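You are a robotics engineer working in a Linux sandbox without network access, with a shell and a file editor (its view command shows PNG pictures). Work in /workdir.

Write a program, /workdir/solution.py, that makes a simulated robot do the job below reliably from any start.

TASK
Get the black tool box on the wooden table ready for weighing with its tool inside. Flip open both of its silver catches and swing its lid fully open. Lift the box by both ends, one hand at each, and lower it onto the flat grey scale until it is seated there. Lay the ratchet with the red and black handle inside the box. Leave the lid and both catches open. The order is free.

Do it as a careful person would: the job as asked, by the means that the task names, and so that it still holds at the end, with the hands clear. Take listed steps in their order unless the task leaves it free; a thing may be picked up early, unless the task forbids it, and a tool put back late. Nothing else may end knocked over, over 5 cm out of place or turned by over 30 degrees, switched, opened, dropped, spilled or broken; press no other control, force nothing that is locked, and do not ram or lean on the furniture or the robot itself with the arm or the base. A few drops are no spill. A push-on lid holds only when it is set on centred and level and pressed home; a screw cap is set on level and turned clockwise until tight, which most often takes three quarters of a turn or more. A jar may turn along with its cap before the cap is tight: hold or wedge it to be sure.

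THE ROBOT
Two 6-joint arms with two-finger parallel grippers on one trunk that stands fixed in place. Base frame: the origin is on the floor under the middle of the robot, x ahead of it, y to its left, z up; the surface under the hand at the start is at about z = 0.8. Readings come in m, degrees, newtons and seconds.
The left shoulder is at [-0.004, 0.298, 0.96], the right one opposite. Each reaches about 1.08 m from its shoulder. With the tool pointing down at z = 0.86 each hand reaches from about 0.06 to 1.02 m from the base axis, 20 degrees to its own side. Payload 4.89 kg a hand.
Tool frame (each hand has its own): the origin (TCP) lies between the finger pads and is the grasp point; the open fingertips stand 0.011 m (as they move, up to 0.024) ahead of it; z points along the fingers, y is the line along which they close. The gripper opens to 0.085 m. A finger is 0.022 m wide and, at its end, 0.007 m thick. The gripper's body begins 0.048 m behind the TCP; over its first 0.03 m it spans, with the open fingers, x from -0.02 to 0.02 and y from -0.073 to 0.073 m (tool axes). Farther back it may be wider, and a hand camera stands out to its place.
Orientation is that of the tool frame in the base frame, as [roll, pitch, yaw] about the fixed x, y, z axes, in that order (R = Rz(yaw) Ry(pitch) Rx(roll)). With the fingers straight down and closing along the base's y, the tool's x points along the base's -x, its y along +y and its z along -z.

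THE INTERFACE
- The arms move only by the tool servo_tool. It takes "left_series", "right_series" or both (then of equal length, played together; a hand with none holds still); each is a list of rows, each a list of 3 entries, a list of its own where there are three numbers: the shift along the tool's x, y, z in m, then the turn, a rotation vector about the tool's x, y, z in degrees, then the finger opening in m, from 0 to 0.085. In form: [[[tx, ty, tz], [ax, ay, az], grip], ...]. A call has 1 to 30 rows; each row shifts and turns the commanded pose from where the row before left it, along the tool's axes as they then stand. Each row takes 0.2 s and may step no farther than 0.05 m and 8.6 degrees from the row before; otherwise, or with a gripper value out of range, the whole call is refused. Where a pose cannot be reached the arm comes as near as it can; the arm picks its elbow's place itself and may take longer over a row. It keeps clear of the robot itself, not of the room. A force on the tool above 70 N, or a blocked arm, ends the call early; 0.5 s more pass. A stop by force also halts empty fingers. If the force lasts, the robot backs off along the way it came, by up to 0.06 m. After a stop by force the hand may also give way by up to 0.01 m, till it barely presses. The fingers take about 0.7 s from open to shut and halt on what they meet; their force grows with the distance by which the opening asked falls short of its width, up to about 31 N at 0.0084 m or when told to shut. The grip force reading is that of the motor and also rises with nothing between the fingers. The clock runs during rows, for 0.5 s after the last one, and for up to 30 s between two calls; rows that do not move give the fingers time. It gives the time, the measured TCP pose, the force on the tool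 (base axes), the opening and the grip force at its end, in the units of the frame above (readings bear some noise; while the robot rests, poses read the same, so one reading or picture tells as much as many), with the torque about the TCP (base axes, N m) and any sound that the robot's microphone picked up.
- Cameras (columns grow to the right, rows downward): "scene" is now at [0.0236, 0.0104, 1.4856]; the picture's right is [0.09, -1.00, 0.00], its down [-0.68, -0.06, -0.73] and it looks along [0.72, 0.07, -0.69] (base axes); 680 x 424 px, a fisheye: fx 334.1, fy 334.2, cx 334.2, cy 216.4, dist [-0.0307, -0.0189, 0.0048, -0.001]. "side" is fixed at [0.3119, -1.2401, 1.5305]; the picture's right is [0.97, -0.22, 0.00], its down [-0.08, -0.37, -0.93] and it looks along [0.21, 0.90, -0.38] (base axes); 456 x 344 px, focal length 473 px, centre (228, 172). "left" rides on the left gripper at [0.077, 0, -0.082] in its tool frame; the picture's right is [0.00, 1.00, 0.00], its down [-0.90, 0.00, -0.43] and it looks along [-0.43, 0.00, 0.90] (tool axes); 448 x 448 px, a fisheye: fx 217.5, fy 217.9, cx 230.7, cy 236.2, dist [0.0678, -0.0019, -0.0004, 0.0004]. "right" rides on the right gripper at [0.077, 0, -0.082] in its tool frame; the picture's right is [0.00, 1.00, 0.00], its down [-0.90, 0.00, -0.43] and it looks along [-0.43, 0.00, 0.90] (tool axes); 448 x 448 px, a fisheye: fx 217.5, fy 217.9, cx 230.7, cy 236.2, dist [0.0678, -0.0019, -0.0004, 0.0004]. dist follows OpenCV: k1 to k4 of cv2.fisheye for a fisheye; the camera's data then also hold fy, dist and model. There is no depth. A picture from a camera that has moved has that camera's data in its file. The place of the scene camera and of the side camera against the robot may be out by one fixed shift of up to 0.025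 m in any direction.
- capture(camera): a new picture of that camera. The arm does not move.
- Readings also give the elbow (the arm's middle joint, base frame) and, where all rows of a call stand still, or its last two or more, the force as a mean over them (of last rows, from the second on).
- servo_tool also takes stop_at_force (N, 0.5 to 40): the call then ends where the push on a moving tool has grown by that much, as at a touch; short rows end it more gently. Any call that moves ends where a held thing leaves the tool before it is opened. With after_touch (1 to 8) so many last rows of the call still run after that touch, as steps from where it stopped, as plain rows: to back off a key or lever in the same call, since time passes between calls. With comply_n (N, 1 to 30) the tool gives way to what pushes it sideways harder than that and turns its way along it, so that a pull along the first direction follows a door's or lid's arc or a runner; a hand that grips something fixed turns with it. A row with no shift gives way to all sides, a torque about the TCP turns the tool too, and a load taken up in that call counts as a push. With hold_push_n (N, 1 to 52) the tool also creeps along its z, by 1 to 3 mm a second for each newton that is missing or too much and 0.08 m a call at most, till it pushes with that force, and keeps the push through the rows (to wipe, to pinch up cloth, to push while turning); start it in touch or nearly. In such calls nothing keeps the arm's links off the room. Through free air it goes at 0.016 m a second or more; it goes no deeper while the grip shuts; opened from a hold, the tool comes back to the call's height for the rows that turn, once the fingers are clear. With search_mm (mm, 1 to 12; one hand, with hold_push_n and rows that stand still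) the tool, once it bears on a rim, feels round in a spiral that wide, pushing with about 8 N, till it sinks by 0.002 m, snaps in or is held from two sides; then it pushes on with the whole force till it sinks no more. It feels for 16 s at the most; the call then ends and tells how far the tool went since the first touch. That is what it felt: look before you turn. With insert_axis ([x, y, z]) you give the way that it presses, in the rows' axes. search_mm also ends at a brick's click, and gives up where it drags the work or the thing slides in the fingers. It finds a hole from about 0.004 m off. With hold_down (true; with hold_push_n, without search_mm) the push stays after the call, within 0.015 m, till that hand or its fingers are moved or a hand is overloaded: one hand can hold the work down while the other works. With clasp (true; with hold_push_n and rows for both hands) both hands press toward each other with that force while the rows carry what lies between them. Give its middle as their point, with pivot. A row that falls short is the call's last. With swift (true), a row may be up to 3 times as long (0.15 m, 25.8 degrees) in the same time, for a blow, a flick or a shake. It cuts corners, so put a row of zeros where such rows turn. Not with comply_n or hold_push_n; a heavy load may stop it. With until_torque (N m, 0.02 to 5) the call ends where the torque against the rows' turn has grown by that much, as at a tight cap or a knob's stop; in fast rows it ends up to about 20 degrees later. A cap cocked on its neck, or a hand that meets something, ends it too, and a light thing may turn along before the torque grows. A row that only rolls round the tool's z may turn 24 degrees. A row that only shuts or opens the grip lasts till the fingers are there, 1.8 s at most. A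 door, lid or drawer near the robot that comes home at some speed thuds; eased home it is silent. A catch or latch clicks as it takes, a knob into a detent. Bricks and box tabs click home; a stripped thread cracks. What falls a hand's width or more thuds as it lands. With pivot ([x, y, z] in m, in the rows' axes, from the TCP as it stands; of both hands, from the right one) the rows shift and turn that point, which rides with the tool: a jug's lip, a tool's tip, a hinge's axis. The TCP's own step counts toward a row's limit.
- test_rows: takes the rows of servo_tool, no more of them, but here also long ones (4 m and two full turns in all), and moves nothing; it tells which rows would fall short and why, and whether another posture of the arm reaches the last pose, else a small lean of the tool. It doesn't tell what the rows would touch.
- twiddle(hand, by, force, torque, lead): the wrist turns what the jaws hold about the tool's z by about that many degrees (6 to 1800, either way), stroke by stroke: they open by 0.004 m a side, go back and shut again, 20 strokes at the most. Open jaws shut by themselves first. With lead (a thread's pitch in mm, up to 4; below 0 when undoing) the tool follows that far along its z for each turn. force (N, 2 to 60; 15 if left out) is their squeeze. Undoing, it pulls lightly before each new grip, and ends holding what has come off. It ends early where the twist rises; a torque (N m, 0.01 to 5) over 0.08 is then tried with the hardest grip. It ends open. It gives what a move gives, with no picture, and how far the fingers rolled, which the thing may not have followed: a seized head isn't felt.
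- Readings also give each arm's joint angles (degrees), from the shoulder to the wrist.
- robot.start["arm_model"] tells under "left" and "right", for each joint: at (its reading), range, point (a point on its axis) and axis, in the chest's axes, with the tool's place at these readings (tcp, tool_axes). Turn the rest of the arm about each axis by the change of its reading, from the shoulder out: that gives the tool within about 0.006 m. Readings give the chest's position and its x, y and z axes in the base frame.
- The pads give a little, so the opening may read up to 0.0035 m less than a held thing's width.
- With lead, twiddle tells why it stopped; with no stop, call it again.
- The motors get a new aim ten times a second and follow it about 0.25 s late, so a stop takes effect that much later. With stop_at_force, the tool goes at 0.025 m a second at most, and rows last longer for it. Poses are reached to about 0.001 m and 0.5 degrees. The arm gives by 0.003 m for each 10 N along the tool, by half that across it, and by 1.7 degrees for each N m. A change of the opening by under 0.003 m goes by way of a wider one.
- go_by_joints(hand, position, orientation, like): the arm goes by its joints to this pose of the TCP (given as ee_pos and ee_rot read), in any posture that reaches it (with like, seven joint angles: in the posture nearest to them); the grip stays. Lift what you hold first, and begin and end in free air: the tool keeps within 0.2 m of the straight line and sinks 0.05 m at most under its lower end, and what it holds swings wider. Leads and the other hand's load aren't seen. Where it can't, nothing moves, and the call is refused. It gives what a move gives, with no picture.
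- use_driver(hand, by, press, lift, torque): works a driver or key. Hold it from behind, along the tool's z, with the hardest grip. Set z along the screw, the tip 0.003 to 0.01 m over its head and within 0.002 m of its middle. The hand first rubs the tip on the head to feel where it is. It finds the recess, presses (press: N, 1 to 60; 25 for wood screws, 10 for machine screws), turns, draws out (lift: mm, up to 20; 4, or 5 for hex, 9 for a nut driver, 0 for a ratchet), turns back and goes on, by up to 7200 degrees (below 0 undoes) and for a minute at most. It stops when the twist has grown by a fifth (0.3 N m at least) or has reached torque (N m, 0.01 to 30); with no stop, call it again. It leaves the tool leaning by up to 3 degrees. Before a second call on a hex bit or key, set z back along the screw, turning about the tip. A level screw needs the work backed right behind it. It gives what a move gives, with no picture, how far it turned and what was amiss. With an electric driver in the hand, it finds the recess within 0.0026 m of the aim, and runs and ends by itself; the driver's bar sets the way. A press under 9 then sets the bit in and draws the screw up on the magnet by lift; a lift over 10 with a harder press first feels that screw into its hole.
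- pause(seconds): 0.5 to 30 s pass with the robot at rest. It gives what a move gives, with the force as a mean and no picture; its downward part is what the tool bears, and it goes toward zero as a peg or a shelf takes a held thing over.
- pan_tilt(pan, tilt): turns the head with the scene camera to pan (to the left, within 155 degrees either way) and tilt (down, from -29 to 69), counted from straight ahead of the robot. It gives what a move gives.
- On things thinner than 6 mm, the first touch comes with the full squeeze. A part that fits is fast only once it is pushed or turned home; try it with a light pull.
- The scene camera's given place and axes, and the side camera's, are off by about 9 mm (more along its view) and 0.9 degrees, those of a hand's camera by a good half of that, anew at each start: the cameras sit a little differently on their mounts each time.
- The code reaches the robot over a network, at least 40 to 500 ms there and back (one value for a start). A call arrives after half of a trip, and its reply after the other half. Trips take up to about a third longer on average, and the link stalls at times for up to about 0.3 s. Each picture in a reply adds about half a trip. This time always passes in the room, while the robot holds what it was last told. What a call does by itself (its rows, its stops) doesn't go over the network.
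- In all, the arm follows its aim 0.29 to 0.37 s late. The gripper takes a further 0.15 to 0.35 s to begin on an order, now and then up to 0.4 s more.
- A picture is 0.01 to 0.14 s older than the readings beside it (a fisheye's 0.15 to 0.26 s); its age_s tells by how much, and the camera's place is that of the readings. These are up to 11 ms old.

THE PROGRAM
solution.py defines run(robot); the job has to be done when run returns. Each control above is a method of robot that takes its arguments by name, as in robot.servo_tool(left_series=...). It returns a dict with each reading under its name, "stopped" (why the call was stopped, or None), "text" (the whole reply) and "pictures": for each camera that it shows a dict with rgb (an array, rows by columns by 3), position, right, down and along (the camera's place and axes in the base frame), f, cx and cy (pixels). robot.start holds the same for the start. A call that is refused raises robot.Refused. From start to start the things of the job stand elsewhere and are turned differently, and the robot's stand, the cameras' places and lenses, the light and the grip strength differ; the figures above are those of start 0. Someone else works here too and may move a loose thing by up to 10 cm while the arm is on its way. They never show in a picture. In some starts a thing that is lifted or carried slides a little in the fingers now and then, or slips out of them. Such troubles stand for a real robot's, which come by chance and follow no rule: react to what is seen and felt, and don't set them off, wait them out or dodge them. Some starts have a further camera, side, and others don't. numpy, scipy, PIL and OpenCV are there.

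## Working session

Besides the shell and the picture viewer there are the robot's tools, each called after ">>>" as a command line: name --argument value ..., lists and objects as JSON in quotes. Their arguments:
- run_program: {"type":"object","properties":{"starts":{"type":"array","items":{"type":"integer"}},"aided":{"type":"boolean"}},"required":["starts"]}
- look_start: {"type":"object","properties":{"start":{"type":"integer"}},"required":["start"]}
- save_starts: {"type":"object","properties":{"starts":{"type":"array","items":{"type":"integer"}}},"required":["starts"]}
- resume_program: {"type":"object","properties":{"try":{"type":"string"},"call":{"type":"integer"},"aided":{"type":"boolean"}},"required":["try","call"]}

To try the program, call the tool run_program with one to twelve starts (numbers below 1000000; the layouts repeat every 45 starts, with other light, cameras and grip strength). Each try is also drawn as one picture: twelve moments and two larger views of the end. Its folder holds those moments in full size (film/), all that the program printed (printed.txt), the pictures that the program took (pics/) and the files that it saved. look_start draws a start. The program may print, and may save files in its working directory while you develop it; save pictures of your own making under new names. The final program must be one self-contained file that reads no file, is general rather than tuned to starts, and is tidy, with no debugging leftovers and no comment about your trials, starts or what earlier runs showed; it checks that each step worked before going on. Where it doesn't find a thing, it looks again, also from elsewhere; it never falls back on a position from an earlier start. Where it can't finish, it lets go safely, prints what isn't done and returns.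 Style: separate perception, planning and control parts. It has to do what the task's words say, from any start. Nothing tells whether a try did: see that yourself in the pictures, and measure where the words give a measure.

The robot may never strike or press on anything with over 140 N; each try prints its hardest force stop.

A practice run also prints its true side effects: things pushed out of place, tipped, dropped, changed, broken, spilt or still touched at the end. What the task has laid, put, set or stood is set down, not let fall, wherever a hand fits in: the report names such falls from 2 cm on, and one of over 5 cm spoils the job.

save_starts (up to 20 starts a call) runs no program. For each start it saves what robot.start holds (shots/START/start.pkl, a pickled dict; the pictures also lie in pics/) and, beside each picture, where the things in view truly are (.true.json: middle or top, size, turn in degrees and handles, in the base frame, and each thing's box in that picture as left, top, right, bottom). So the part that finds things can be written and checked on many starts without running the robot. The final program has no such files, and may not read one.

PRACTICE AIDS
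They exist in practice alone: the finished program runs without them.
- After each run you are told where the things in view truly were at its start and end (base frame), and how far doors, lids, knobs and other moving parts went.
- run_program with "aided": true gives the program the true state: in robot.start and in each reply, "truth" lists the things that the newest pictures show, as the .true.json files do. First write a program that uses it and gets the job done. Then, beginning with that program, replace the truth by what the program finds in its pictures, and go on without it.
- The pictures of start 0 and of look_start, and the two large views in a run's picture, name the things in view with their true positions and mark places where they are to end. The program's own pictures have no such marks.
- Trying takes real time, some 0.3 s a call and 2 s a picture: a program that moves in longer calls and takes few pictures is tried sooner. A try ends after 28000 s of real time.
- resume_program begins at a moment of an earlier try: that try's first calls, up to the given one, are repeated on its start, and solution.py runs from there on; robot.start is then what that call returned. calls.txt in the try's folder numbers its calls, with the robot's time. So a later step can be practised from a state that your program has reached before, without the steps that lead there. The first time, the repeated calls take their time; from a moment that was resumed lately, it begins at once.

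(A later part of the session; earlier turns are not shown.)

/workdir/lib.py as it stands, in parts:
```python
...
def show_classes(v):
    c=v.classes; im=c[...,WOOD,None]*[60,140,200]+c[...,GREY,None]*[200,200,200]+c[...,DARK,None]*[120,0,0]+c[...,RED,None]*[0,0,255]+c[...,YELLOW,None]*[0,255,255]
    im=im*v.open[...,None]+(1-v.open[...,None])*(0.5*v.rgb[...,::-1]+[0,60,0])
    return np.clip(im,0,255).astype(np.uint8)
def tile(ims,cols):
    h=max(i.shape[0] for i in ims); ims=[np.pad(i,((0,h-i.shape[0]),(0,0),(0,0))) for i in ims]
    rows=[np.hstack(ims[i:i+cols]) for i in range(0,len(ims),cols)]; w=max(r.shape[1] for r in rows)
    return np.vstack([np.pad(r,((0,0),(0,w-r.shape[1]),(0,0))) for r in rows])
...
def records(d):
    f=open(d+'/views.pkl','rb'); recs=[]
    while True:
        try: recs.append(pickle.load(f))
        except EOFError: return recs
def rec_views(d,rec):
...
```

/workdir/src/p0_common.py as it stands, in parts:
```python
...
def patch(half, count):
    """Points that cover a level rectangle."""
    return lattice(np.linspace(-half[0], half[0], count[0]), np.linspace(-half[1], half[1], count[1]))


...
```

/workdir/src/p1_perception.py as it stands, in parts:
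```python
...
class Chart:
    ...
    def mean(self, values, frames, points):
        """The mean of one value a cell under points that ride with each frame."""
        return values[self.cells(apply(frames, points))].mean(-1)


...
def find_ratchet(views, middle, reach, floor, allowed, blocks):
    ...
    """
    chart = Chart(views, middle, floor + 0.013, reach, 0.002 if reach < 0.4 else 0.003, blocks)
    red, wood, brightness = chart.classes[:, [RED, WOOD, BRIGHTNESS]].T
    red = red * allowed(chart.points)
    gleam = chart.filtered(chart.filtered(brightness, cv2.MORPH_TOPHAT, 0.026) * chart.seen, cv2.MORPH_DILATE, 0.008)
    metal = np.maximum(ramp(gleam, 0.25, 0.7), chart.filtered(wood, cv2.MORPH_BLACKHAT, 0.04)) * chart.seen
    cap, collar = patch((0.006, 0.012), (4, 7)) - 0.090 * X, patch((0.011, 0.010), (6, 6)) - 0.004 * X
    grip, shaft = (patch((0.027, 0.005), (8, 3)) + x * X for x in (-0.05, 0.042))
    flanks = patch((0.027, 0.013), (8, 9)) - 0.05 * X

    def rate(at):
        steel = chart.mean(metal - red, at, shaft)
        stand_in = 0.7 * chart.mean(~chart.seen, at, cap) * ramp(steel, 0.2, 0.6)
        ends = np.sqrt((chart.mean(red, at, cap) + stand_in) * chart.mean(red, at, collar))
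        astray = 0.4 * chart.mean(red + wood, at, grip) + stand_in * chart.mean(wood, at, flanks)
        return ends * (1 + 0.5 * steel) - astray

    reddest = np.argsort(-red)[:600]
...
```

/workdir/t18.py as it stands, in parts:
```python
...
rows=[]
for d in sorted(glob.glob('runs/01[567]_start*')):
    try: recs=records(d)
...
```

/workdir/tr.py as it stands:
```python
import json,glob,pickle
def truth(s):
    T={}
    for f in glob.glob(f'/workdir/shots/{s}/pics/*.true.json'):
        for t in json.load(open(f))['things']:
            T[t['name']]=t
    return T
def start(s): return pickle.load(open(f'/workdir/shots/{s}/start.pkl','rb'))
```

```bash
cd /workdir; cat src/p2*
```

```text
# =============================================================================
# Planning
# =============================================================================

HEAD = [Block.spanning((-0.14, 0.0), (-0.04, 0.04), (0.8, 1.5)),
        Block.spanning((-0.12, 0.09), (-0.11, 0.11), (1.41, 1.6))]
DOWN = aimed(-Z, -X)
HOVER = 0.205                   # height of the fingertips over the table between steps
CARRY_HEIGHT = 0.047            # of the box's floor over the table
CATCH_PIVOT = np.array([0.0, 0.12, 0.091])
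CATCH_STOP = 0.088              # height of the open catch's thumb tab
BAR_OPENING = 0.03
WALL_OPENING = 0.045
RATCHET_OPENING = 0.032
LOOKING_OPENING = 0.048         # lets the hand's camera see the ratchet between the fingers
CLASP_GAP = 0.003               # between fingertips and box where a clasp begins
CAMERA_PLACE = np.array([0.077, 0.0, -0.082])
CAMERA_AIM = unit([-0.22, 0.0, 0.97])  # toward the part of the picture that the fingers leave free
JOINT_WEIGHTS = np.array([2.0, 2.0, 1.5, 1.0, 1.0, 0.7])


@dataclass
class Ways:
    """Many ways to do one thing: tool poses (way, step, 4, 4), and what speaks against each."""
    tools: np.ndarray
    costs: np.ndarray
    opening: float


@dataclass
class Choice:
    """One hand's way, in the frame of the thing that it works on."""
    cost: float = np.inf
    hand: str = None
    tools: np.ndarray = None
    goal: np.ndarray = None


@dataclass
class Carry:
    """Each hand's hovering, ready and holding pose on the box."""
    cost: float = np.inf
    holds: dict = None
    slides: bool = False


def cheapest(options, default):
    return min(options, key=lambda option: option.cost, default=default)


def combinations(*values):
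    return np.array(list(itertools.product(*values)), float).T


def leaning(lean, sway, roll):
    """Fingers down, rolled, swayed toward +y and then leant toward +x."""
    return about(Y, -lean) @ about(X, sway) @ about(Z, roll) @ DOWN


def held_at(point, turn, on_tool):
    """Tool poses that bring a point of the tool to the given points."""
    return pose(point - turn @ np.asarray(on_tool, float), turn)


def catch_ways(side):
    """Shut fingers push the thumb tab outward round its pivot, then down onto its stop."""
    lean, sway, roll = combinations((-10, 0, 12, 25, 40), np.arange(-45, 46, 15), (0, 180))
    turn, tip = leaning(lean, sway, roll), (0.0, 0.0, fingertip(0.0))

    def extent(way):
        return np.abs(way @ turn[:, :, :2].transpose(1, 0, 2).reshape(3, -1)).reshape(-1, 2) @ (0.011, 0.007)

    depth = -0.1205 - extent(X) + 0.035 * np.tan(np.radians(np.minimum(lean, 0)))
    steps = []
    for angle in (0, 20, 40, 60):
        swing = about(X, -side * angle)
        touch = CATCH_PIVOT * (1, side, 1) + swing @ (0.0, side * 0.011, 0.046)
        inner = -side * swing[:, 1]
        steps.append(held_at(touch + extent(inner)[:, None] * inner + depth[:, None] * X, turn, tip))
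    start = shifted(steps[0], -side * (0.016 + 0.015 * np.sin(np.radians(np.maximum(-side * sway, 0))))[:, None] * Y)
    pressed = shifted(steps[-1], (0.0, side * 0.002, -0.017))
    hover = shifted(start, (HOVER - 0.137) * Z)
    tools = np.stack([hover, start, *steps, pressed, shifted(pressed, (-0.005, 0.0, HOVER - CATCH_STOP))], 1)
    return Ways(tools, (np.where(lean < 0, 4, 1) * lean / 45) ** 2 + (sway / 50) ** 2, 0.0)


def lid_ways(release):
    """The fingers pinch the lid's bar, which rolls between them up to the angle of release.

    Gives the ways and the lid's angle at each of their steps.
    """
    first, last, sway, roll = combinations((5, 20, 35, 50, 65), np.arange(-45, 76, 15),
                                           np.arange(-45, 46, 15), (90, 270))
    angles = np.linspace(0, release, 15)
    lean = first[:, None] + (last - first)[:, None] * angles / release
    arc = held_at(apply(swung(angles), LID_BAR), leaning(lean, sway[:, None], roll[:, None]), (0.0, 0.0, 0.007))
    before, after = backed(arc[:, :1], 0.04), backed(arc[:, -1:], 0.04)
    tools = np.concatenate([raised(before, HOVER + 0.022), before, arc, after, shifted(after, 0.04 * Z)], 1)
    costs = ((first - 35) / 60) ** 2 + ((first - last - 30) / 120) ** 2 + (sway / 50) ** 2
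    return Ways(tools, costs + (LID_OPEN - release) / 12, BAR_OPENING), np.r_[0, 0, angles, LID_OPEN, LID_OPEN]


def pinch_ways(end, balance):
    """One finger inside an end wall and one outside, at the box's point of balance."""
    lean, sway, roll = combinations(np.arange(-20, 51, 10), (0, 10, -10, 20, -20), (0, 180))
    hold = held_at((balance, end * (BOX_HALF[1] - BOX_WALL / 2), 0.099), leaning(lean, sway, roll), (0.0, 0.0, 0.005))
    hold = shifted(hold, np.maximum(0.0003 * np.abs(sway), 0.0007 * (lean - 35))[:, None] * Z)
    tools = np.stack([raised(hold, HOVER + 0.022), hold, hold], 1)
    return Ways(tools, (lean / 55) ** 2 + (sway / 16) ** 2, WALL_OPENING)


def clasp_ways(heading, y=0.0):
    """Both open fingertips lean against the face that looks toward this heading.

    On a long face, y tells where along it; there the hand stays higher, over the catch.
    """
    into, along = combinations((0, 10, 18, 28, 45), np.arange(-60, 61, 15))
    facing = about(Z, heading)
    turn, outward = facing @ about(X, along) @ about(Y, into) @ aimed(-Z, X), facing[:, 0]
    height = np.interp(into, (0, 10, 28), (0.135, 0.128, 0.115) if y else (0.135, 0.11, 0.095))
    touch = outward * (np.abs(outward[:2]) @ BOX_HALF) + y * Y + height[:, None] * Z
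    hold = held_at(touch + CLASP_GAP * outward, turn, (-0.011, 0.0, fingertip(FULL_OPENING)))
    ready = shifted(hold, 0.009 * outward)
    tools = np.stack([raised(shifted(ready, 0.012 * outward), HOVER + 0.05), ready, hold], 1)
    return Ways(tools, ((into - 24) / (40 if y else 28)) ** 2 + (along / 60) ** 2, FULL_OPENING)


def fitting(ways, parts):
    """Those of the ways to hold the box that meet no part of it on the way down."""
    hover, ready, hold = ways.tools.swapaxes(0, 1)
    path = [shifted(ready, share * (hover - ready)[:, :3, 3]) for share in np.linspace(0, 1, 15)]
    spheres = hand_spheres(ways.opening)
    centres = apply(np.array([*path, hold]), spheres[:, :3])
    clear = np.all([part.distance(centres) > spheres[:, 3] + spheres[:, 4] for part in parts], (0, 1, 3))
    return Ways(ways.tools[clear], ways.costs[clear], ways.opening)


def ratchet_ways():
    """The fingers close on the shaft, their tips just clear of what it lies on."""
    lean, roll = combinations((0, 15, -15, 30, -30), (0, 180))
    height = 0.004 + 0.008 * np.abs(np.sin(np.radians(lean)))
    hold = held_at(RATCHET_GRIP * X + height[:, None] * Z, leaning(lean, 0 * lean, roll), (0.0, 0.0, fingertip(0.012)))
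    hold = shifted(hold, 0.008 * np.tan(np.radians(lean))[:, None] * X)
    return Ways(np.stack([raised(hold, HOVER + 0.022), hold], 1), (lean / 25) ** 2, RATCHET_OPENING)


def drag_ways(shift):
    """The fingers close on the ratchet's handle or head, or higher than the scale on its stud, and slide it."""
    grips = np.array([(-0.025, 0.005), (-0.055, 0.005), (-0.083, 0.005), (0.083, 0.005), (0.083, SCALE_TOP + 0.003)])
    index, lean, sway, roll = combinations(range(len(grips)), (0, 20, -20, 40, -40), (0, 20, -20), (0, 180))
    x, height = grips[index.astype(int)].T
    tips = height + 0.009 * np.abs(np.sin(np.radians(lean))) + 0.025 * np.abs(np.sin(np.radians(sway)))
    hold = held_at(x[:, None] * X + tips[:, None] * Z, leaning(lean, sway, roll), (0.0, 0.0, fingertip(0.025)))
    goal = shifted(hold, shift)
    tools = np.stack([raised(hold, HOVER + 0.022), hold, goal, raised(goal, HOVER + 0.022)], 1)
    return Ways(tools, (lean / 25) ** 2 + 100 * (tips - 0.005), LOOKING_OPENING)


def drag_goals(world):
    """Poses on bare wood that the ratchet can slide to without meeting the scale or the box, nearest first."""
    distance, heading = combinations((0.04, 0.07, 0.1), np.arange(0, 360, 30))
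    shifts = distance[:, None] * about(Z, heading)[:, :, 0]
    outline = apply(world.ratchet, patch((RATCHET_HALF[0], 0.008), (11, 2)) + 0.009 * Z)
    passed = outline + np.linspace(0, 1, 6)[:, None, None, None] * shifts[:, None]
    free = on_table(world.table, passed[-1], 0.02).all(-1)
    free &= (world.bare(passed[-1]) | (RATCHET.placed(world.ratchet).distance(passed[-1]) < 0.02)).mean(-1) > 0.8
    for block in (SCALE.placed(world.scale), FOOTPRINT.placed(world.box)):
        gaps = block.distance(passed).min(-1)
        free &= gaps[1:].min(0) > np.minimum(gaps[0], 0.015) - 0.001
    return shifted(world.ratchet, shifts[free])


def ratchet_beds():
    """Places for the ratchet on the box's floor, and what speaks against each."""
    x, y, yaw = combinations((0.0, 0.015), (-0.06, -0.03, 0.0, 0.03, 0.06), np.arange(0, 360, 15))
    beds = flat_pose(x, y, yaw, BOX_WALL) @ pose(-RATCHET_GRIP * X)
    corners = apply(beds, patch(RATCHET_HALF, (2, 2)))
    fits = (np.abs(corners[..., :2]) < np.subtract(BOX_HALF, 0.02)).all((1, 2))
    return beds[fits], (0.3 * np.cos(np.radians(yaw)) ** 2 + (y / 0.15) ** 2)[fits]


def ratchet_spheres(hold):
    """Spheres round the ratchet, in the frame of the tool that holds it."""
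    centres = apply(inverse(hold), np.linspace(-0.086, 0.086, 7)[:, None] * X + 0.016 * Z)
    return np.column_stack([centres, np.full(7, 0.016), np.full(7, 0.004)])


def seats(world, offsets):
    """Poses of the box on the scale, and what speaks against each; it is to spare the tare button.

    Each is also given shifted along the box's length by the offsets.
    """
    yaws = np.arange(0, 360, 7.5)
    centred = world.scale @ flat_pose(0.0, 0.0, yaws, SCALE_TOP)
    button = apply(inverse(centred), apply(world.scale, TARE))[:, 0]
    aside = -np.sign(button) * (BOX_HALF[0] + TARE_RADIUS + 0.003 - np.abs(button))
    spared = (aside > -0.026) & (aside < 0.018)
    off_centre = centred @ pose(aside[:, None] * X)
    frames = np.concatenate([off_centre[spared], centred @ pose(-0.006 * X)])
    extra = np.abs(aside[spared]) - np.abs(aside).min()
    costs = np.concatenate([(extra / 0.012) ** 2, np.full(len(yaws), 12.0)])
    return (np.concatenate([frames @ pose(offset * Y) for offset in offsets]),
            np.concatenate([costs + (offset / 0.012) ** 2 for offset in offsets]))


def route(start, goal, slides):
    """The box's way: straight over the table, or up, across while it turns, and down."""
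    if slides:
        return filled([start, goal], 0.04, 10.0)
    ends = [raised(frame, TABLE_Z + CARRY_HEIGHT) for frame in (start, goal)]
    return np.concatenate([start[None], filled(ends, 0.08, 15.0), goal[None]])


@functools.cache
def hold_kinds(lid, open_catches, balance):
    if lid:
        kinds = [([pinch_ways(end, balance) for end in (1, -1)], 1.0, False)]
    else:
        kinds = [([clasp_ways(90), clasp_ways(270)], 1.6, False)]
        kinds += [([clasp_ways(0, y), clasp_ways(180, y)], 6.0, True) for y in (0.124, -0.124)]
    parts = World(lid=lid, open_catches=open_catches).box_blocks()
    return [([fitting(ways, parts) for ways in pair][::order], cost, slides)
            for pair, cost, slides in kinds for order in (1, -1)]


def holds_for(world, may_slide):
    """Ways to hold the box as (ways of the left and the right hand, cost, whether it only slides).

    It is lifted by its two ends alone. Clasped across one end, it is just slid on the table.
    """
    kinds = hold_kinds(world.lid, world.open_catches, round(balance_of(world), 3))
    return [kind for kind in kinds if not kind[2] or may_slide and is_on_table(world.box)]


def is_on_table(box):
    return box[2, 3] < TABLE_Z + SCALE_TOP / 2


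def has_room(world, frames):
    """For poses of the box on the table, whether only bare wood lies under it."""
    room = world.bare(apply(frames, patch(np.add(BOX_HALF, 0.012), (7, 13)))).all(-1)
    room[room] = stays_off(frames[room], SCALE, world.scale, 0.02)
    if not world.ratchet_inside:
        room[room] = stays_off(frames[room], RATCHET, world.ratchet, 0.02)
    return room


def thinned(tools):
    """Just so many of a dense run of poses that each step fits one row."""
    kept = [tools[0]]
    for previous, tool in itertools.pairwise(tools):
        if steps_between(kept[-1], tool, ROW_LENGTH, ROW_TURN) > 1:
            kept.append(previous)
    return np.array(kept + [tools[-1]])


def gap_between(one, other):
    """The least gap between two sets of spheres, each given as centres and radii."""
    (centres, radii), (others, other_radii) = one[:2], other[:2]
    squares = ((centres ** 2).sum(-1)[..., :, None] + (others ** 2).sum(-1)[..., None, :]
               - 2 * centres @ np.swapaxes(others, -1, -2))
    return (np.sqrt(np.maximum(squares, 0)) - radii[:, None] - other_radii).min((-1, -2))


def strain(ease):
    """What speaks against a pose: nothing at an ease of 1, and everything below 0."""
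    return np.where(ease < 0, np.inf, 1.5 * (1 - np.clip(ease, 0, 1)) ** 2)


@dataclass
class Room:
    """What an arm has to keep clear of. Riding blocks are given in frames of their own."""
    blocks: list
    riding: list = ()
    frames: np.ndarray = None
    other_arm: tuple = None
    floor: float = TABLE_Z
    load: np.ndarray = None     # spheres in the tool's frame
    table: np.ndarray = None    # a load stays above it


class Planner:
    """Chooses how each step is done, by reach and by clearance."""

    def __init__(self, arms):
        self.arms = arms
        self.parks = {hand: pose((0.3, 0.27 * arm.side, 1.26), DOWN) for hand, arm in arms.items()}
        self.parked = {hand: arm.spheres(self.parks[hand], FULL_OPENING) for hand, arm in arms.items()}
        self.catch_ways = {side: catch_ways(side) for side in (1, -1)}
        self.lid_ways = [lid_ways(release) for release in (LID_OPEN - 1.5, 95.0, 86.0)]
        self.ratchet_ways, self.beds = ratchet_ways(), ratchet_beds()
        self.mishaps = []

    @staticmethod
    def other(hand):
        return HANDS[hand == "left"]

    @staticmethod
    def surroundings(world, without=()):
        parts = [] if "box" in without or world.box is None else world.box_blocks(without)
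        return HEAD + world.fence_blocks() + world.loose_blocks(without) + [part.placed(world.box) for part in parts]

    def reach_ease(self, hand, tools):
        return self.arms[hand].joints(tools)[1] / 0.02

    def ease(self, hand, tools, opening, room, angles=None, extra=0.0):
        """For each pose: 1 or more where it is comfortable, 0 where it is just possible."""
        centres, radii, wanted = self.arms[hand].spheres(tools, opening, angles)
        links = len(Arm.LINK_RADII)
        if room.load is not None:
            centres = np.concatenate([centres, apply(tools, room.load[:, :3])], -2)
            radii, wanted = np.append(radii, room.load[:, 3]), np.append(wanted, room.load[:, 4])
        moving = centres[..., 3:, :]
        gaps = np.full(moving.shape[:-1], np.inf)
        for block in room.blocks:
            gaps = np.minimum(gaps, block.distance(moving))
< truncated lines 319-427 >
... None

    def travel(self, hand, start, goal, opening, room):
        """Tool poses through free air, joint by joint and by way of up to two more poses."""
        arm = self.arms[hand]
        lifted = [shifted(end, rise * Z + pull * unit((arm.shoulder - end[:3, 3]) * (1, 1, 0)))
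                  for end in (start, goal) for rise, pull in ((0.07, 0), (0.16, 0), (0.07, 0.1), (0.16, 0.2))]
        high = pose(lattice((0.3, 0.45, 0.6), arm.side * np.array((-0.05, 0.12, 0.29)), 1.28), DOWN)
        nodes, slack = arm.joints(np.concatenate([[start, goal], lifted, high]))
        nodes[-len(high):, 5] = nodes[:2, 5].mean()
        nodes = np.concatenate([nodes[:2], nodes[2:][slack[2:] > 0]])
        centres, radii, wanted = arm.spheres(np.stack([start, goal]), opening)
        lowest = (centres[..., 2] - radii - 3 * wanted)[:, len(Arm.LINK_RADII):].min()
        room = replace(room, floor=min(room.floor, lowest - 0.02))
        least = min(0.0, self.ease(hand, np.stack([start, goal]), opening, room).min() - 0.2)

        def leg(first, second):
            count = int(np.abs(nodes[second] - nodes[first]).max() / 2.5) + 2
            return np.linspace(nodes[first], nodes[second], count)

        @functools.cache
        def is_free(first, second, width):
            tools = arm.tool_pose(leg(first, second))
            if width and room.load is not None and not on_table(room.table, tools[:, :3, 3]).all():
                return False
            from_ends = np.linalg.norm(tools[:, None, :3, 3] - [start[:3, 3], goal[:3, 3]], axis=-1).min(1)
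            extra = np.clip(0.3 * (from_ends - 0.02), 0, width)
            return self.ease(hand, tools, opening, room, leg(first, second), extra).min() >= least

        chains = [(0, *vias, 1) for count in range(3) for vias in itertools.permutations(range(2, len(nodes)), count)]
        chains.sort(key=lambda chain: np.linalg.norm(np.diff(nodes[list(chain)], axis=0) * JOINT_WEIGHTS, axis=1).sum())
        for width, chain in itertools.product((0.035, 0.012, 0.0), chains):
            if all(is_free(*pair, width) for pair in itertools.pairwise(chain)):
                return thinned(arm.tool_pose(np.concatenate([leg(*pair) for pair in itertools.pairwise(chain)])))
        return None

    def box_is_clear(self, world, frames):
        """For poses of the box, whether it stays off the fence and the robot's trunk."""
        parts = [BODY, LID.placed(swung(world.lid)), catch_block(1, True), catch_block(-1, True)]
        points = apply(frames, np.concatenate([part.surface_points(0.1) for part in parts]))
        clear = points[..., 0].min(-1) > 0.08
        for block in HEAD + world.fence_blocks():
            clear &= block.distance(points).min(-1) > 0.015
        for arm in self.arms.values():
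            clear &= np.linalg.norm((points - arm.shoulder)[..., :2], axis=-1).min(-1) > 0.1
        return clear

    def carry(self, world, goal):
        """How both hands take the box to the goal: pinching its end walls, or clasping it while it is shut."""
        best = Carry()
        for pair, base, slides in holds_for(world, may_slide=is_on_table(goal)):
            way = route(world.box, goal, slides)
            base += 2.0 * (not world.ratchet_inside and not stays_off(way, RATCHET, world.ratchet, 0.0).all())
            if base >= best.cost or not self.box_is_clear(world, way[1:]).all():
                continue
            if slides and not has_room(world, way[1:]).all():
                continue
            frames, steps = np.concatenate([way[:1], way, way[-1:]]), [0] + [2] * len(way) + [0]
            room = Room(self.surroundings(world, ["box", "ratchet"]), world.box_blocks(), frames)
            tools = [frames @ ways.tools[:, steps] for ways in pair]
            ranks = [self.ranked(hand, own, ways.costs, ways.opening, room, 6)
                     for hand, own, ways in zip(HANDS, tools, pair)]
            for picks in itertools.product(*ranks):
                cost = base + picks[0][0] + picks[1][0]
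                if cost < best.cost:
                    bulk = [self.arms[hand].spheres(own[index], ways.opening)
                            for hand, own, ways, (_, index) in zip(HANDS, tools, pair, picks)]
                    holds = {hand: ways.tools[index] for hand, ways, (_, index) in zip(HANDS, pair, picks)}
                    cost += strain((gap_between(*bulk).min() - 0.02) / 0.04)
                    best = cheapest([best, Carry(cost, holds, slides)], None)
        return best


@dataclass
class Step:
    kind: str                   # "open", "ratchet" or "carry"
    goal: np.ndarray = None     # of a carry onto the scale: in the scale's frame
    onto_scale: bool = False


@dataclass
class Plan:
    cost: float = np.inf
    steps: list = ()


class Strategy:
    """Finds the order of the steps, and a first stop for a box that stands awkwardly.

    The box passes three phases: shut, open, and open with the ratchet in it.
    Its poses are numbered: where it stands, the stops, then the seats on the
    scale. All plans are rated by hopeful costs; the steps of the best one are
    planned in full, which corrects their costs, till a good plan holds up.
    """

    def __init__(self, planner, world, grid=None, offsets=(0.0,)):
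        self.planner, self.world = planner, world
        self.phase = 2 if world.ratchet_inside else 1 if world.lid else 0
        stops, stop_costs = (np.zeros((0, 4, 4)), []) if grid is None else self._stops(grid)
        seat_frames, seat_costs = seats(world, offsets)
        self.frames = np.concatenate([world.box[None], stops, seat_frames])
        self.places = 1 + len(stops)
        self.seat_costs = np.concatenate([np.zeros(self.places), seat_costs])
        self.first = np.concatenate([[0.0], stop_costs])
        self.work = [self._opening_costs(), 0.3 * (np.arange(len(self.frames)) >= self.places)]
        covered = np.where(stays_off(seat_frames, RATCHET, world.ratchet, 0.02), 0.0, np.inf)
        starts = self.frames[:self.places]
        pinches = self._carry_costs(self._world_at(0, 2), starts, seat_frames) + seat_costs
        clasps = pinches if self.phase else self._carry_costs(world, starts, seat_frames) + seat_costs
        self.carries = [clasps + covered + 2.5, pinches + covered, pinches]
        self.checked = set()

    def _stops(self, grid):
        """Those poses of the grid that the box may be taken to, and the hopeful costs of that."""
        world = self.world
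        frames = grid[has_room(world, grid)]
        costs = self._carry_costs(world, world.box[None], frames, may_slide=True)[0]
        return frames[np.isfinite(costs)], costs[np.isfinite(costs)]

    def _world_at(self, node, phase):
        world = replace(self.world, box=self.frames[node])
        if phase > 0:
            world = world.opened()
        if phase > 1:
            inside = inverse(self.world.box) @ world.ratchet if world.ratchet_inside else pose(-RATCHET_GRIP * X)
            world = replace(world, ratchet_inside=True, ratchet=world.box @ inside)
        return world

    def _hold_costs(self, hand, ways, world, frames):
        """Half of the cost of each way to hold the box, at each of these poses."""
        tools = frames[:, None] @ ways.tools[:, 2]
        costs = ways.costs / 2 + strain(self.planner.reach_ease(hand, tools))
        nodes, picks = np.nonzero(np.isfinite(costs))
        for some in np.array_split(np.arange(len(nodes)), len(nodes) // 2000 + 1):
            room = Room(HEAD + world.fence_blocks(), [LID.placed(swung(world.lid))], frames[nodes[some]])
            ease = self.planner.ease(hand, tools[nodes[some], picks[some]], ways.opening, room)
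            costs[nodes[some], picks[some]] += strain(ease)
        return costs

    def _carry_costs(self, world, starts, goals, may_slide=False):
        """Hopeful costs of taking the box from each start to each goal, judged by the two poses alone."""
        best = np.full((len(starts), len(goals)), np.inf)
        clear = self.planner.box_is_clear(world, goals)
        turns = wrapped(yaw_of(goals) - yaw_of(starts)[:, None])
        shifts = (goals - starts[:, None])[..., :3, 3] * (1, 1, 0)
        passed = (shifted(starts[:, None] @ pose(turn=about(Z, share * turns)), share * shifts)
                  for share in (0.25, 0.5, 0.75))
        swept = clear & np.all([has_room(world, frames) for frames in passed], 0) if may_slide else None
        for pair, base, slides in holds_for(world, may_slide):
            total = np.where(swept if slides else clear, base, np.inf) + np.zeros_like(best)
            for hand, ways in zip(HANDS, pair):
                rows, columns = (np.flatnonzero(np.isfinite(total).any(axis)) for axis in (1, 0))
                takes = self._hold_costs(hand, ways, world, starts[rows])
                usable = np.isfinite(takes).any(0)
                kept = Ways(ways.tools[usable], ways.costs[usable], ways.opening)
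                leaves = self._hold_costs(hand, kept, world, goals[columns])
                total[np.ix_(rows, columns)] += (takes[:, None, usable] + leaves).min(-1, initial=np.inf)
            best = np.minimum(best, total)
        return best + (turns / 120) ** 2 + np.linalg.norm(shifts, axis=-1)

    def _reach_costs(self, ways, steps, stride=1):
        tools = self.frames[:, None, None] @ ways.tools[::stride][:, steps]
        return np.min([(ways.costs[::stride] + strain(self.planner.reach_ease(hand, tools).min(-1))).min(1)
                       for hand in HANDS], 0)

    def _opening_costs(self):
        if self.phase > 0:
            return np.zeros(len(self.frames))
        costs = np.min([self._reach_costs(ways, [2, -3], 7) for ways, _ in self.planner.lid_ways[::2]], 0)
        for side in {1, -1} - self.world.open_catches:
            costs += self._reach_costs(self.planner.catch_ways[side], [-2])
        costs[0] = 0.0
        return costs

    def _cheapest_plan(self):
        """Its cost and its steps as (phase, pose, goal); only a carry has a goal."""
        totals, count = np.full((3, *self.carries[0].shape), np.inf), self.places
        for phase in range(self.phase, 3):
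            before = self.first + sum(costs[:count] for costs in self.work[self.phase:phase])
            totals[phase] = before[:, None] + self.carries[phase] + sum(costs[count:] for costs in self.work[phase:])
        phase, place, seat = np.unravel_index(totals.argmin(), totals.shape)
        return totals.min(), ([(self.phase, 0, place)] * bool(place)
                              + [(earlier, place, None) for earlier in range(self.phase, phase)]
                              + [(phase, place, count + seat)]
                              + [(later, count + seat, None) for later in range(phase, 2)])

    def _near(self, node):
        offsets = inverse(self.frames[node]) @ self.frames
        return (np.linalg.norm(offsets[:, :2, 3], axis=1) < 0.08) & (np.abs(yaw_of(offsets)) < 16)

    def _check(self, phase, node, goal):
        """Plans one step in full, and corrects its cost and that of the steps like it."""
        planner, world, count = self.planner, self._world_at(node, phase), self.places
        if goal is None:
            costs, entry, similar = self.work[phase], node, self._near(node)
            cost = planner.ratchet(world).cost if phase else planner.opening_cost(world)
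        else:
            cost = planner.carry(world, self.frames[goal]).cost + self.seat_costs[goal]
            if goal < count:
                costs, entry, similar = self.first, goal, self._near(goal)[:count]
            else:
                costs, entry = self.carries[phase], (node, goal - count)
                similar = self._near(node)[:count, None] & self._near(goal)[count:]
        rise = max(cost - costs[entry], 0.0)
        costs[similar] += min(rise, 1.0) / 2
        costs[entry] += rise - min(rise, 1.0) / 2
        self.checked.add((phase, node, goal))
        return np.isfinite(cost)

    def _step(self, phase, goal):
        if goal is None:
            return Step("ratchet" if phase else "open")
        if goal >= self.places:
            return Step("carry", inverse(self.world.scale) @ self.frames[goal], True)
        return Step("carry", self.frames[goal])

    def search(self):
        """The best plan that holds up; one without steps if there is none."""
        for _ in range(400):
            cost, plan = self._cheapest_plan()
            unchecked = [entry for entry in reversed(plan) if entry not in self.checked]
            if not np.isfinite(cost):
                break
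            if not unchecked:
                return Plan(cost, [self._step(phase, goal) for phase, _, goal in plan])
            all(self._check(*entry) for entry in unchecked)
        return Plan()


def coarse_stops():
    return flat_pose(*combinations(np.arange(0.36, 1.0, 0.05), np.arange(-0.9, 0.5, 0.05), np.arange(0, 360, 15)))


def fine_stops(box):
    dx, dy, turn = combinations(np.arange(-0.24, 0.07, 0.02), np.arange(-0.2, 0.21, 0.02), np.arange(-90, 91, 7.5))
    return flat_pose(box[0, 3] + dx, box[1, 3] + dy, yaw_of(box) + turn)


def steps_in_place(planner, world):
    """What can be done with the box standing where it is, and whether that is all but the carry."""
    steps = [] if world.lid else [Step("open")]
    if steps and not np.isfinite(planner.opening_cost(world)):
        return [], False
    if world.ratchet_inside:
        return steps, True
    reached = planner.ratchet(world.opened()).hand is not None
    return steps + [Step("ratchet")] * reached, reached


def plan_steps(planner, world):
    """The steps that finish the job, or else those that can be done at least.

    Where the direct way is poor, a stop on the table is tried: first for the shut box, then for the open one.
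    If that gives no fair plan either, finer stops round the box and more seats are searched.
    """
    in_place, complete = steps_in_place(planner, world)
    if complete and world.on_scale:
        return in_place
    plan = Strategy(planner, world).search()
    for choices, poor, very_poor in (((coarse_stops(), (0.0,)), 5.6, 7.0),
                                     ((fine_stops(world.box), (0.0, -0.018, 0.018)), 20.0, 100.0)):
        if plan.cost > poor:
            plan = cheapest([plan, Strategy(planner, world, *choices).search()], None)
        if plan.cost > very_poor and in_place and not world.lid:
            rest = Strategy(planner, world.opened(), *choices).search()
            plan = cheapest([plan, Plan(planner.opening_cost(world) + rest.cost, [Step("open"), *rest.steps])], None)
    return list(plan.steps) or in_place


def balance_of(world):
    """x of the centre of mass of the open box and what lies in it."""
    if not world.ratchet_inside:
        return OPEN_BALANCE
    ratchet = apply(inverse(world.box) @ world.ratchet, RATCHET_GRIP * X)
    return np.average([OPEN_BALANCE, ratchet[0]], weights=[BOX_WEIGHT, RATCHET_WEIGHT])
```

```bash
cd /workdir; grep -v Tracker.update runs/028_start111/trace.txt | cut -c1-200 | sed -n '/put_ratchet_in/,$p' | head -70; cat > t21.py <<'E'
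from lib import *
d='runs/028_start111'
recs=records(d); ims=[]
for rec in recs:
    w=rec['world']
    if len(rec['cams'])!=1 or rec['cams'][0][0]=='scene' or w['ratchet'] is None or w['ratchet_inside'] or not w['lid']: continue
    eye=rec['cams'][0][1]
    if np.linalg.norm(eye[:2,3]-w['ratchet'][:2,3])>0.2: continue
    vs,tr=rec_views(d,rec); print(rec['n'],vs[0].path,eye[:3,3])
    ims+= [vs[0].rgb[...,::-1].astype(np.uint8),show_classes(vs[0])]
cv2.imwrite('/tmp/a.png',tile(ims[:8],4))
E
python3 t21.py
```

```text
Job.put_ratchet_in
  #79 t212 n24 r [ 0.365 -0.316  1.028] F[-0.2 -0.4 -0.2] M[-0.04  0.03  0.05] w0.0480 
  #80 pic right
Eyes.search_ratchet -> True in=False (0.3958 -0.3021 -157.9)
  #81 t220 n11 r [ 0.361 -0.316  0.878] F[ 0.2 -0.1 -0.2] M[0.   0.02 0.03] w0.0480 
  #82 pic right
Eyes.search_ratchet -> True in=False (0.4769 -0.2713 -149.4)
  #83 t222 n3 r [ 0.362 -0.315  0.979] F[ 0.3  0.5 -1.5] M[-0.02  0.03  0.  ] w0.0480 
  #84 t224 n7 r [ 0.447 -0.288  1.028] F[0.2 0.2 0.2] M[0.   0.01 0.  ] w0.0480 
  #85 pic right
Eyes.search_ratchet -> True in=False (0.3953 -0.3017 -157.5)
  #86 t227 n7 r [ 0.362 -0.316  1.025] F[-0.5  0.1 -0.2] M[0.   0.   0.01] w0.0480 
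  #87 pic right
Eyes.search_ratchet -> True in=False (0.3954 -0.3018 -158.1)
  #88 t235 n11 r [ 0.363 -0.316  0.878] F[-0.1 -0.4 -0.2] M[ 0.02  0.03 -0.03] w0.0480 
  #89 pic right
Eyes.search_ratchet -> True in=False (0.4773 -0.2678 -161.2)
  #90 t237 n3 r [ 0.363 -0.315  0.978] F[ 0.1 -1.2 -0.3] M[-0.01 -0.03  0.  ] w0.0480 
SETBACK the ratchet does not stay in its place
Job.let_go
  #91 t240 n5 r [ 0.362 -0.315  1.028] F[0.  0.1 0.2] M[ 0.   -0.02  0.  ] w0.0480 
Job.survey
  #92 t243 n12 r [ 0.3   -0.272  1.262] F[-0.2  0.1  0.3] M[0.   0.   0.01] w0.0852 
  #94 pic scene
  #95 pic left
  #96 pic right
Eyes.search_box -> True lid 105 (0.5752 0.0223 115.0) sp1.0
Eyes.search_scale -> True (0.5661 0.0317 160.0)
Eyes.search_ratchet -> True in=False (0.3954 -0.3038 -157.5)
plan: ratchet 0s
Job.put_ratchet_in
  #97 t255 n24 r [ 0.364 -0.316  1.026] F[ 0.1 -0.2 -0. ] M[ 0.   -0.03 -0.04] w0.0481 
  #98 pic right
Eyes.search_ratchet -> True in=False (0.3972 -0.3017 -157.5)
  #99 t263 n11 r [ 0.366 -0.316  0.879] F[ 0.  -0.1 -0.2] M[ 0.04  0.01 -0.04] w0.0481 
  #100 pic right
Eyes.search_ratchet -> True in=False (0.3969 -0.3024 -157.9)
Skills.pick right
  #101 t265 n1 r [ 0.366 -0.316  0.879] F[-0.3  0.2  0. ] M[0.03 0.04 0.  ] w0.0318 
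  #102 t268 n6 r [ 0.366 -0.315  0.829] F[ 0.2 -0.  -0. ] M[ 0.    0.   -0.01] w0.0318 
  #103 t270 n1 r [ 0.366 -0.315  0.829] F[-0.6  0.2  0.3] M[-0.02  0.08 -0.02] w0.0155 
  #104 t272 n7 r [ 0.364 -0.317  0.843] F[-0.   0.2 -2.5] M[ 0.01 -0.02 -0.01] w0.0155 
  #105 t273 n3 r [ 0.362 -0.317  0.877] F[ 0.7  0.6 -2.3] M[-0.05 -0.01  0.  ] w0.0155 
  #106 t279 n24 r [ 0.438 -0.263  1.064] F[ 0.  -0.9 -2.9] M[ 0.05 -0.03 -0.02] w0.0155 
  #107 t284 n24 r [ 0.536 -0.13   1.056] F[ 0.8 -0.1 -2.6] M[-0.01  0.01  0.  ] w0.0155 
  #108 t290 n24 r [0.574 0.021 1.005] F[ 0.2  0.2 -2.3] M[-0.05  0.04  0.01] w0.0155 
  #109 pic right
  #110 pic scene
Eyes.follow_box -> True lid 105 (0.5751 0.0226 115.1) sp0.8
Skills.lay right
  #111 t292 n1 r [0.575 0.021 1.005] F[-0.3 -0.6 -2.2] M[0.   0.01 0.01] w0.0155 
  #112 t296 n17 r [0.574 0.02  0.922] F[-0.2 -0.8 -2.9] M[ 0.   -0.02 -0.01] w0.0155 
  #113 t300 n16 r [0.574 0.021 0.851] F[-0.7  0.2 -1.7] M[-0.01  0.    0.02] w0.0155 ['stopped in row 16 (right hand): the force on the tool changed by as much as was asked; the commanded pose now ']
  #114 t301 n1 r [0.574 0.021 0.851] F[-0.  -0.1 -0.4] M[ 0.03 -0.02  0.01] w0.0322 
  #115 t305 n14 r [0.575 0.024 1.044] F[-0.2 -0.1  0. ] M[ 0.   -0.01  0.02] w0.0322 
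  #116 pic right
Eyes.search_ratchet -> True in=True (0.5449 0.0064 22.9)
Job.survey
  #117 t310 n19 r [ 0.299 -0.273  1.256] F[-0.6 -0.3  0. ] M[0.03 0.02 0.04] w0.0856 
  #119 pic scene
  #120 pic left
  #121 pic right
Eyes.search_box -> True lid 105 (0.5751 0.0223 115.2) sp1.0
Eyes.search_scale -> True (0.5661 0.0317 160.0)
Eyes.search_ratchet -> True in=True (0.5441 0.0050 22.9)
mounts [-3.908 -1.755 21.767  0.     0.215 -0.223 -1.831 -0.591 -6.756 -0.151 -0.173  0.102 -0.274  2.185  8.724  0.108  0.506  0.101]
80 runs/028_start111/pics/101_right [ 0.2936 -0.3452  1.1107]
82 runs/028_start111/pics/104_right [ 0.2905 -0.3444  0.9605]
85 runs/028_start111/pics/107_right [ 0.3803 -0.3268  1.1104]
87 runs/028_start111/pics/109_right [ 0.2909 -0.3457  1.107 ]
89 runs/028_start111/pics/112_right [ 0.2918 -0.3441  0.9607]
98 runs/028_start111/pics/121_right [ 0.4343 -0.286   1.1078]
100 runs/028_start111/pics/124_right [ 0.4372 -0.2856  0.9613]
```

View /tmp/a.png

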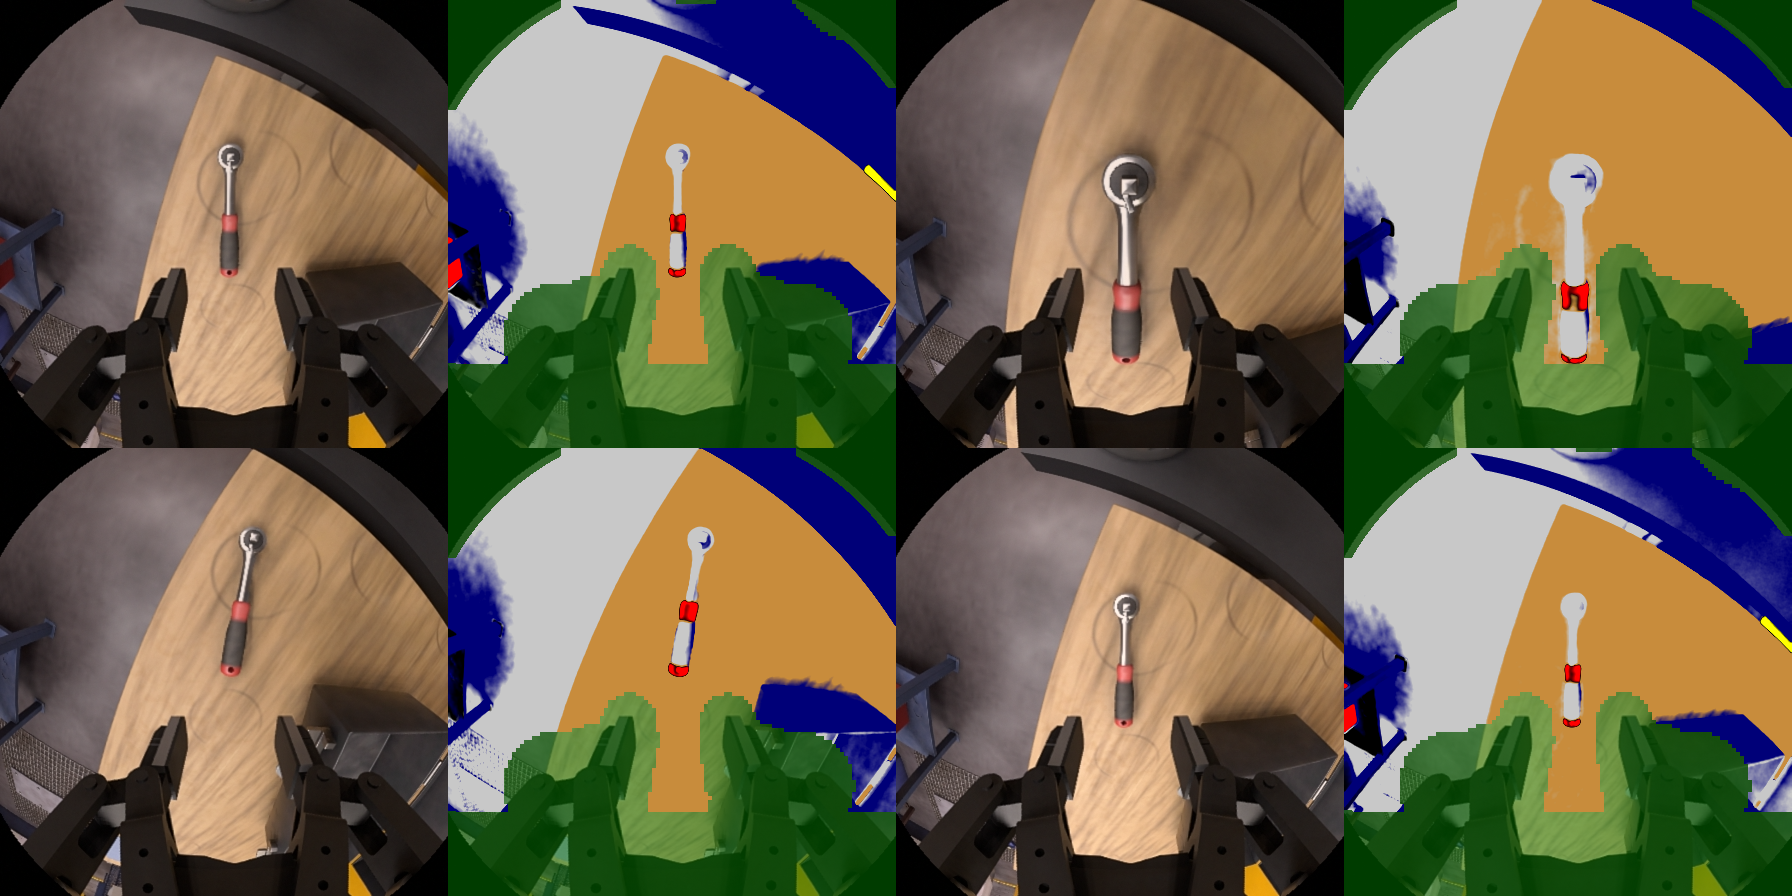

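```bash
cd /workdir; cp -r src /tmp/src_w7; python3 - <<'E'
p='src/p1_perception.py'
s=open(p).read()
s=s.replace("""    flanks = patch((0.027, 0.013), (8, 9)) - 0.05 * X
""","""    flanks, head = patch((0.027, 0.013), (8, 9)) - 0.05 * X, patch((0.014, 0.012), (6, 6)) + 0.083 * X
""")
s=s.replace("""        astray = 0.4 * chart.mean(red + wood, at, grip) + stand_in * chart.mean(wood, at, flanks)
        return ends * (1 + 0.5 * steel) - astray
""","""        astray = 0.4 * chart.mean(red + wood, at, grip) + stand_in * chart.mean(wood, at, flanks)
        return ends * (1 + 0.5 * steel) - astray - 2 * stand_in * chart.mean(red, at, head)
""")
open(p,'w').write(s)
E
sed -i "s#runs/01\[567\]_start\*#runs/0'+sys.argv[1]+'_start*#" t18.py; nproc; (for k in 15 16 17 28; do python3 t18.py $k > /tmp/o18_$k.txt 2>&1 & done; wait); cat /tmp/o18_*.txt | wc -l; cat /tmp/o18_*.txt | awk '{m=0; for(i=4;i<=NF;i++){v=$i; if(v=="lost"){m=99} else if(v!="|"){if(v<0)v=-v; if(v>m)m=v}}; if(m>6||NF<8)print}'; grep start111 /tmp/o18_28.txt
```

```text
2
118
015_start60 81 h0.14  -0.4   4.9   2.3 |  -0.3   2.6   2.3 |  -0.1   5.8   7.1
015_start66 80 h0.31  -0.5   0.2   0.0 |  -0.5   0.2   0.0 |   6.6   0.8   0.8
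015_start66 82 h0.16   3.4  -2.4  -1.1 |   3.4  -2.4  -1.1 |   6.8  -0.9   1.0
015_start70 75 h0.16   1.4   5.1   4.9 |   1.6   4.9   6.4 |   1.6   4.9   6.4
runs/016_start75 149 not found
016_start77 122 h0.16   0.8  -0.2  -0.4 |   1.2  -0.8  -0.8 |  10.4  -0.3   0.0
017_start85 44 h0.31  -1.8   0.9   1.1 |  -1.8   0.9   1.1 |   6.2   0.6   1.5
017_start86 85 h0.16   3.9  -0.3   0.0 |   3.8  -0.3  -0.0 |   7.7  -0.3   0.4
017_start89 106 h0.16   1.5   1.1   0.8 |   1.7   0.9   1.1 |   9.5   1.2   1.8
017_start91 63 h0.16   3.8  -1.5  -1.5 |   4.2  -0.9  -0.4 |   8.7   1.2   1.5
017_start95 72 h0.14   5.5   2.2   1.1 |   5.5   2.2   1.1 |   9.5   1.5   0.9
028_start109 95 h0.16   2.9   4.5   4.1 |   2.9   4.5   4.1 |   9.5   4.0   4.1
028_start110 94 h0.16   4.1  -3.8  -4.1 |   4.0   0.6   1.9 |   8.7  -4.1  -4.5
028_start111 89 h0.16   6.0  -0.2   0.8 |   6.0  -0.2   0.8 |  10.1  -0.5   0.4
028_start115 90 h0.16   3.0   2.9   2.6 |   2.9   3.1   3.7 |   7.9   2.8   3.0
028_start117 116 h0.14   0.8   4.9   3.4 |   1.0   4.1   6.0 |   0.7   4.0   6.8
028_start111 80 h0.31  -0.2   0.0   0.7 |  -2.6  -0.2   0.7 |   1.5  -0.3   0.4
028_start111 82 h0.16   5.3  -0.5   0.8 |   5.3  -0.5   0.8 |   5.3  -0.5   0.8
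028_start111 85 h0.31  -0.9   0.2   1.5 |  -0.9   0.2   1.5 |  -0.9   0.2   1.5
028_start111 87 h0.31  -0.1   0.5   0.2 |  -0.1   0.8   0.5 |   1.9  -0.1   0.6
028_start111 89 h0.16   6.0  -0.2   0.8 |   6.0  -0.2   0.8 |  10.1  -0.5   0.4
028_start111 98 h0.31   0.0   0.0   0.0 |   0.0   0.0   0.0 |   1.0   0.3   1.1
028_start111 100 h0.16   0.0  -0.0  -0.0 |   0.8  -0.2   1.1 |   0.8  -0.2   1.1
```

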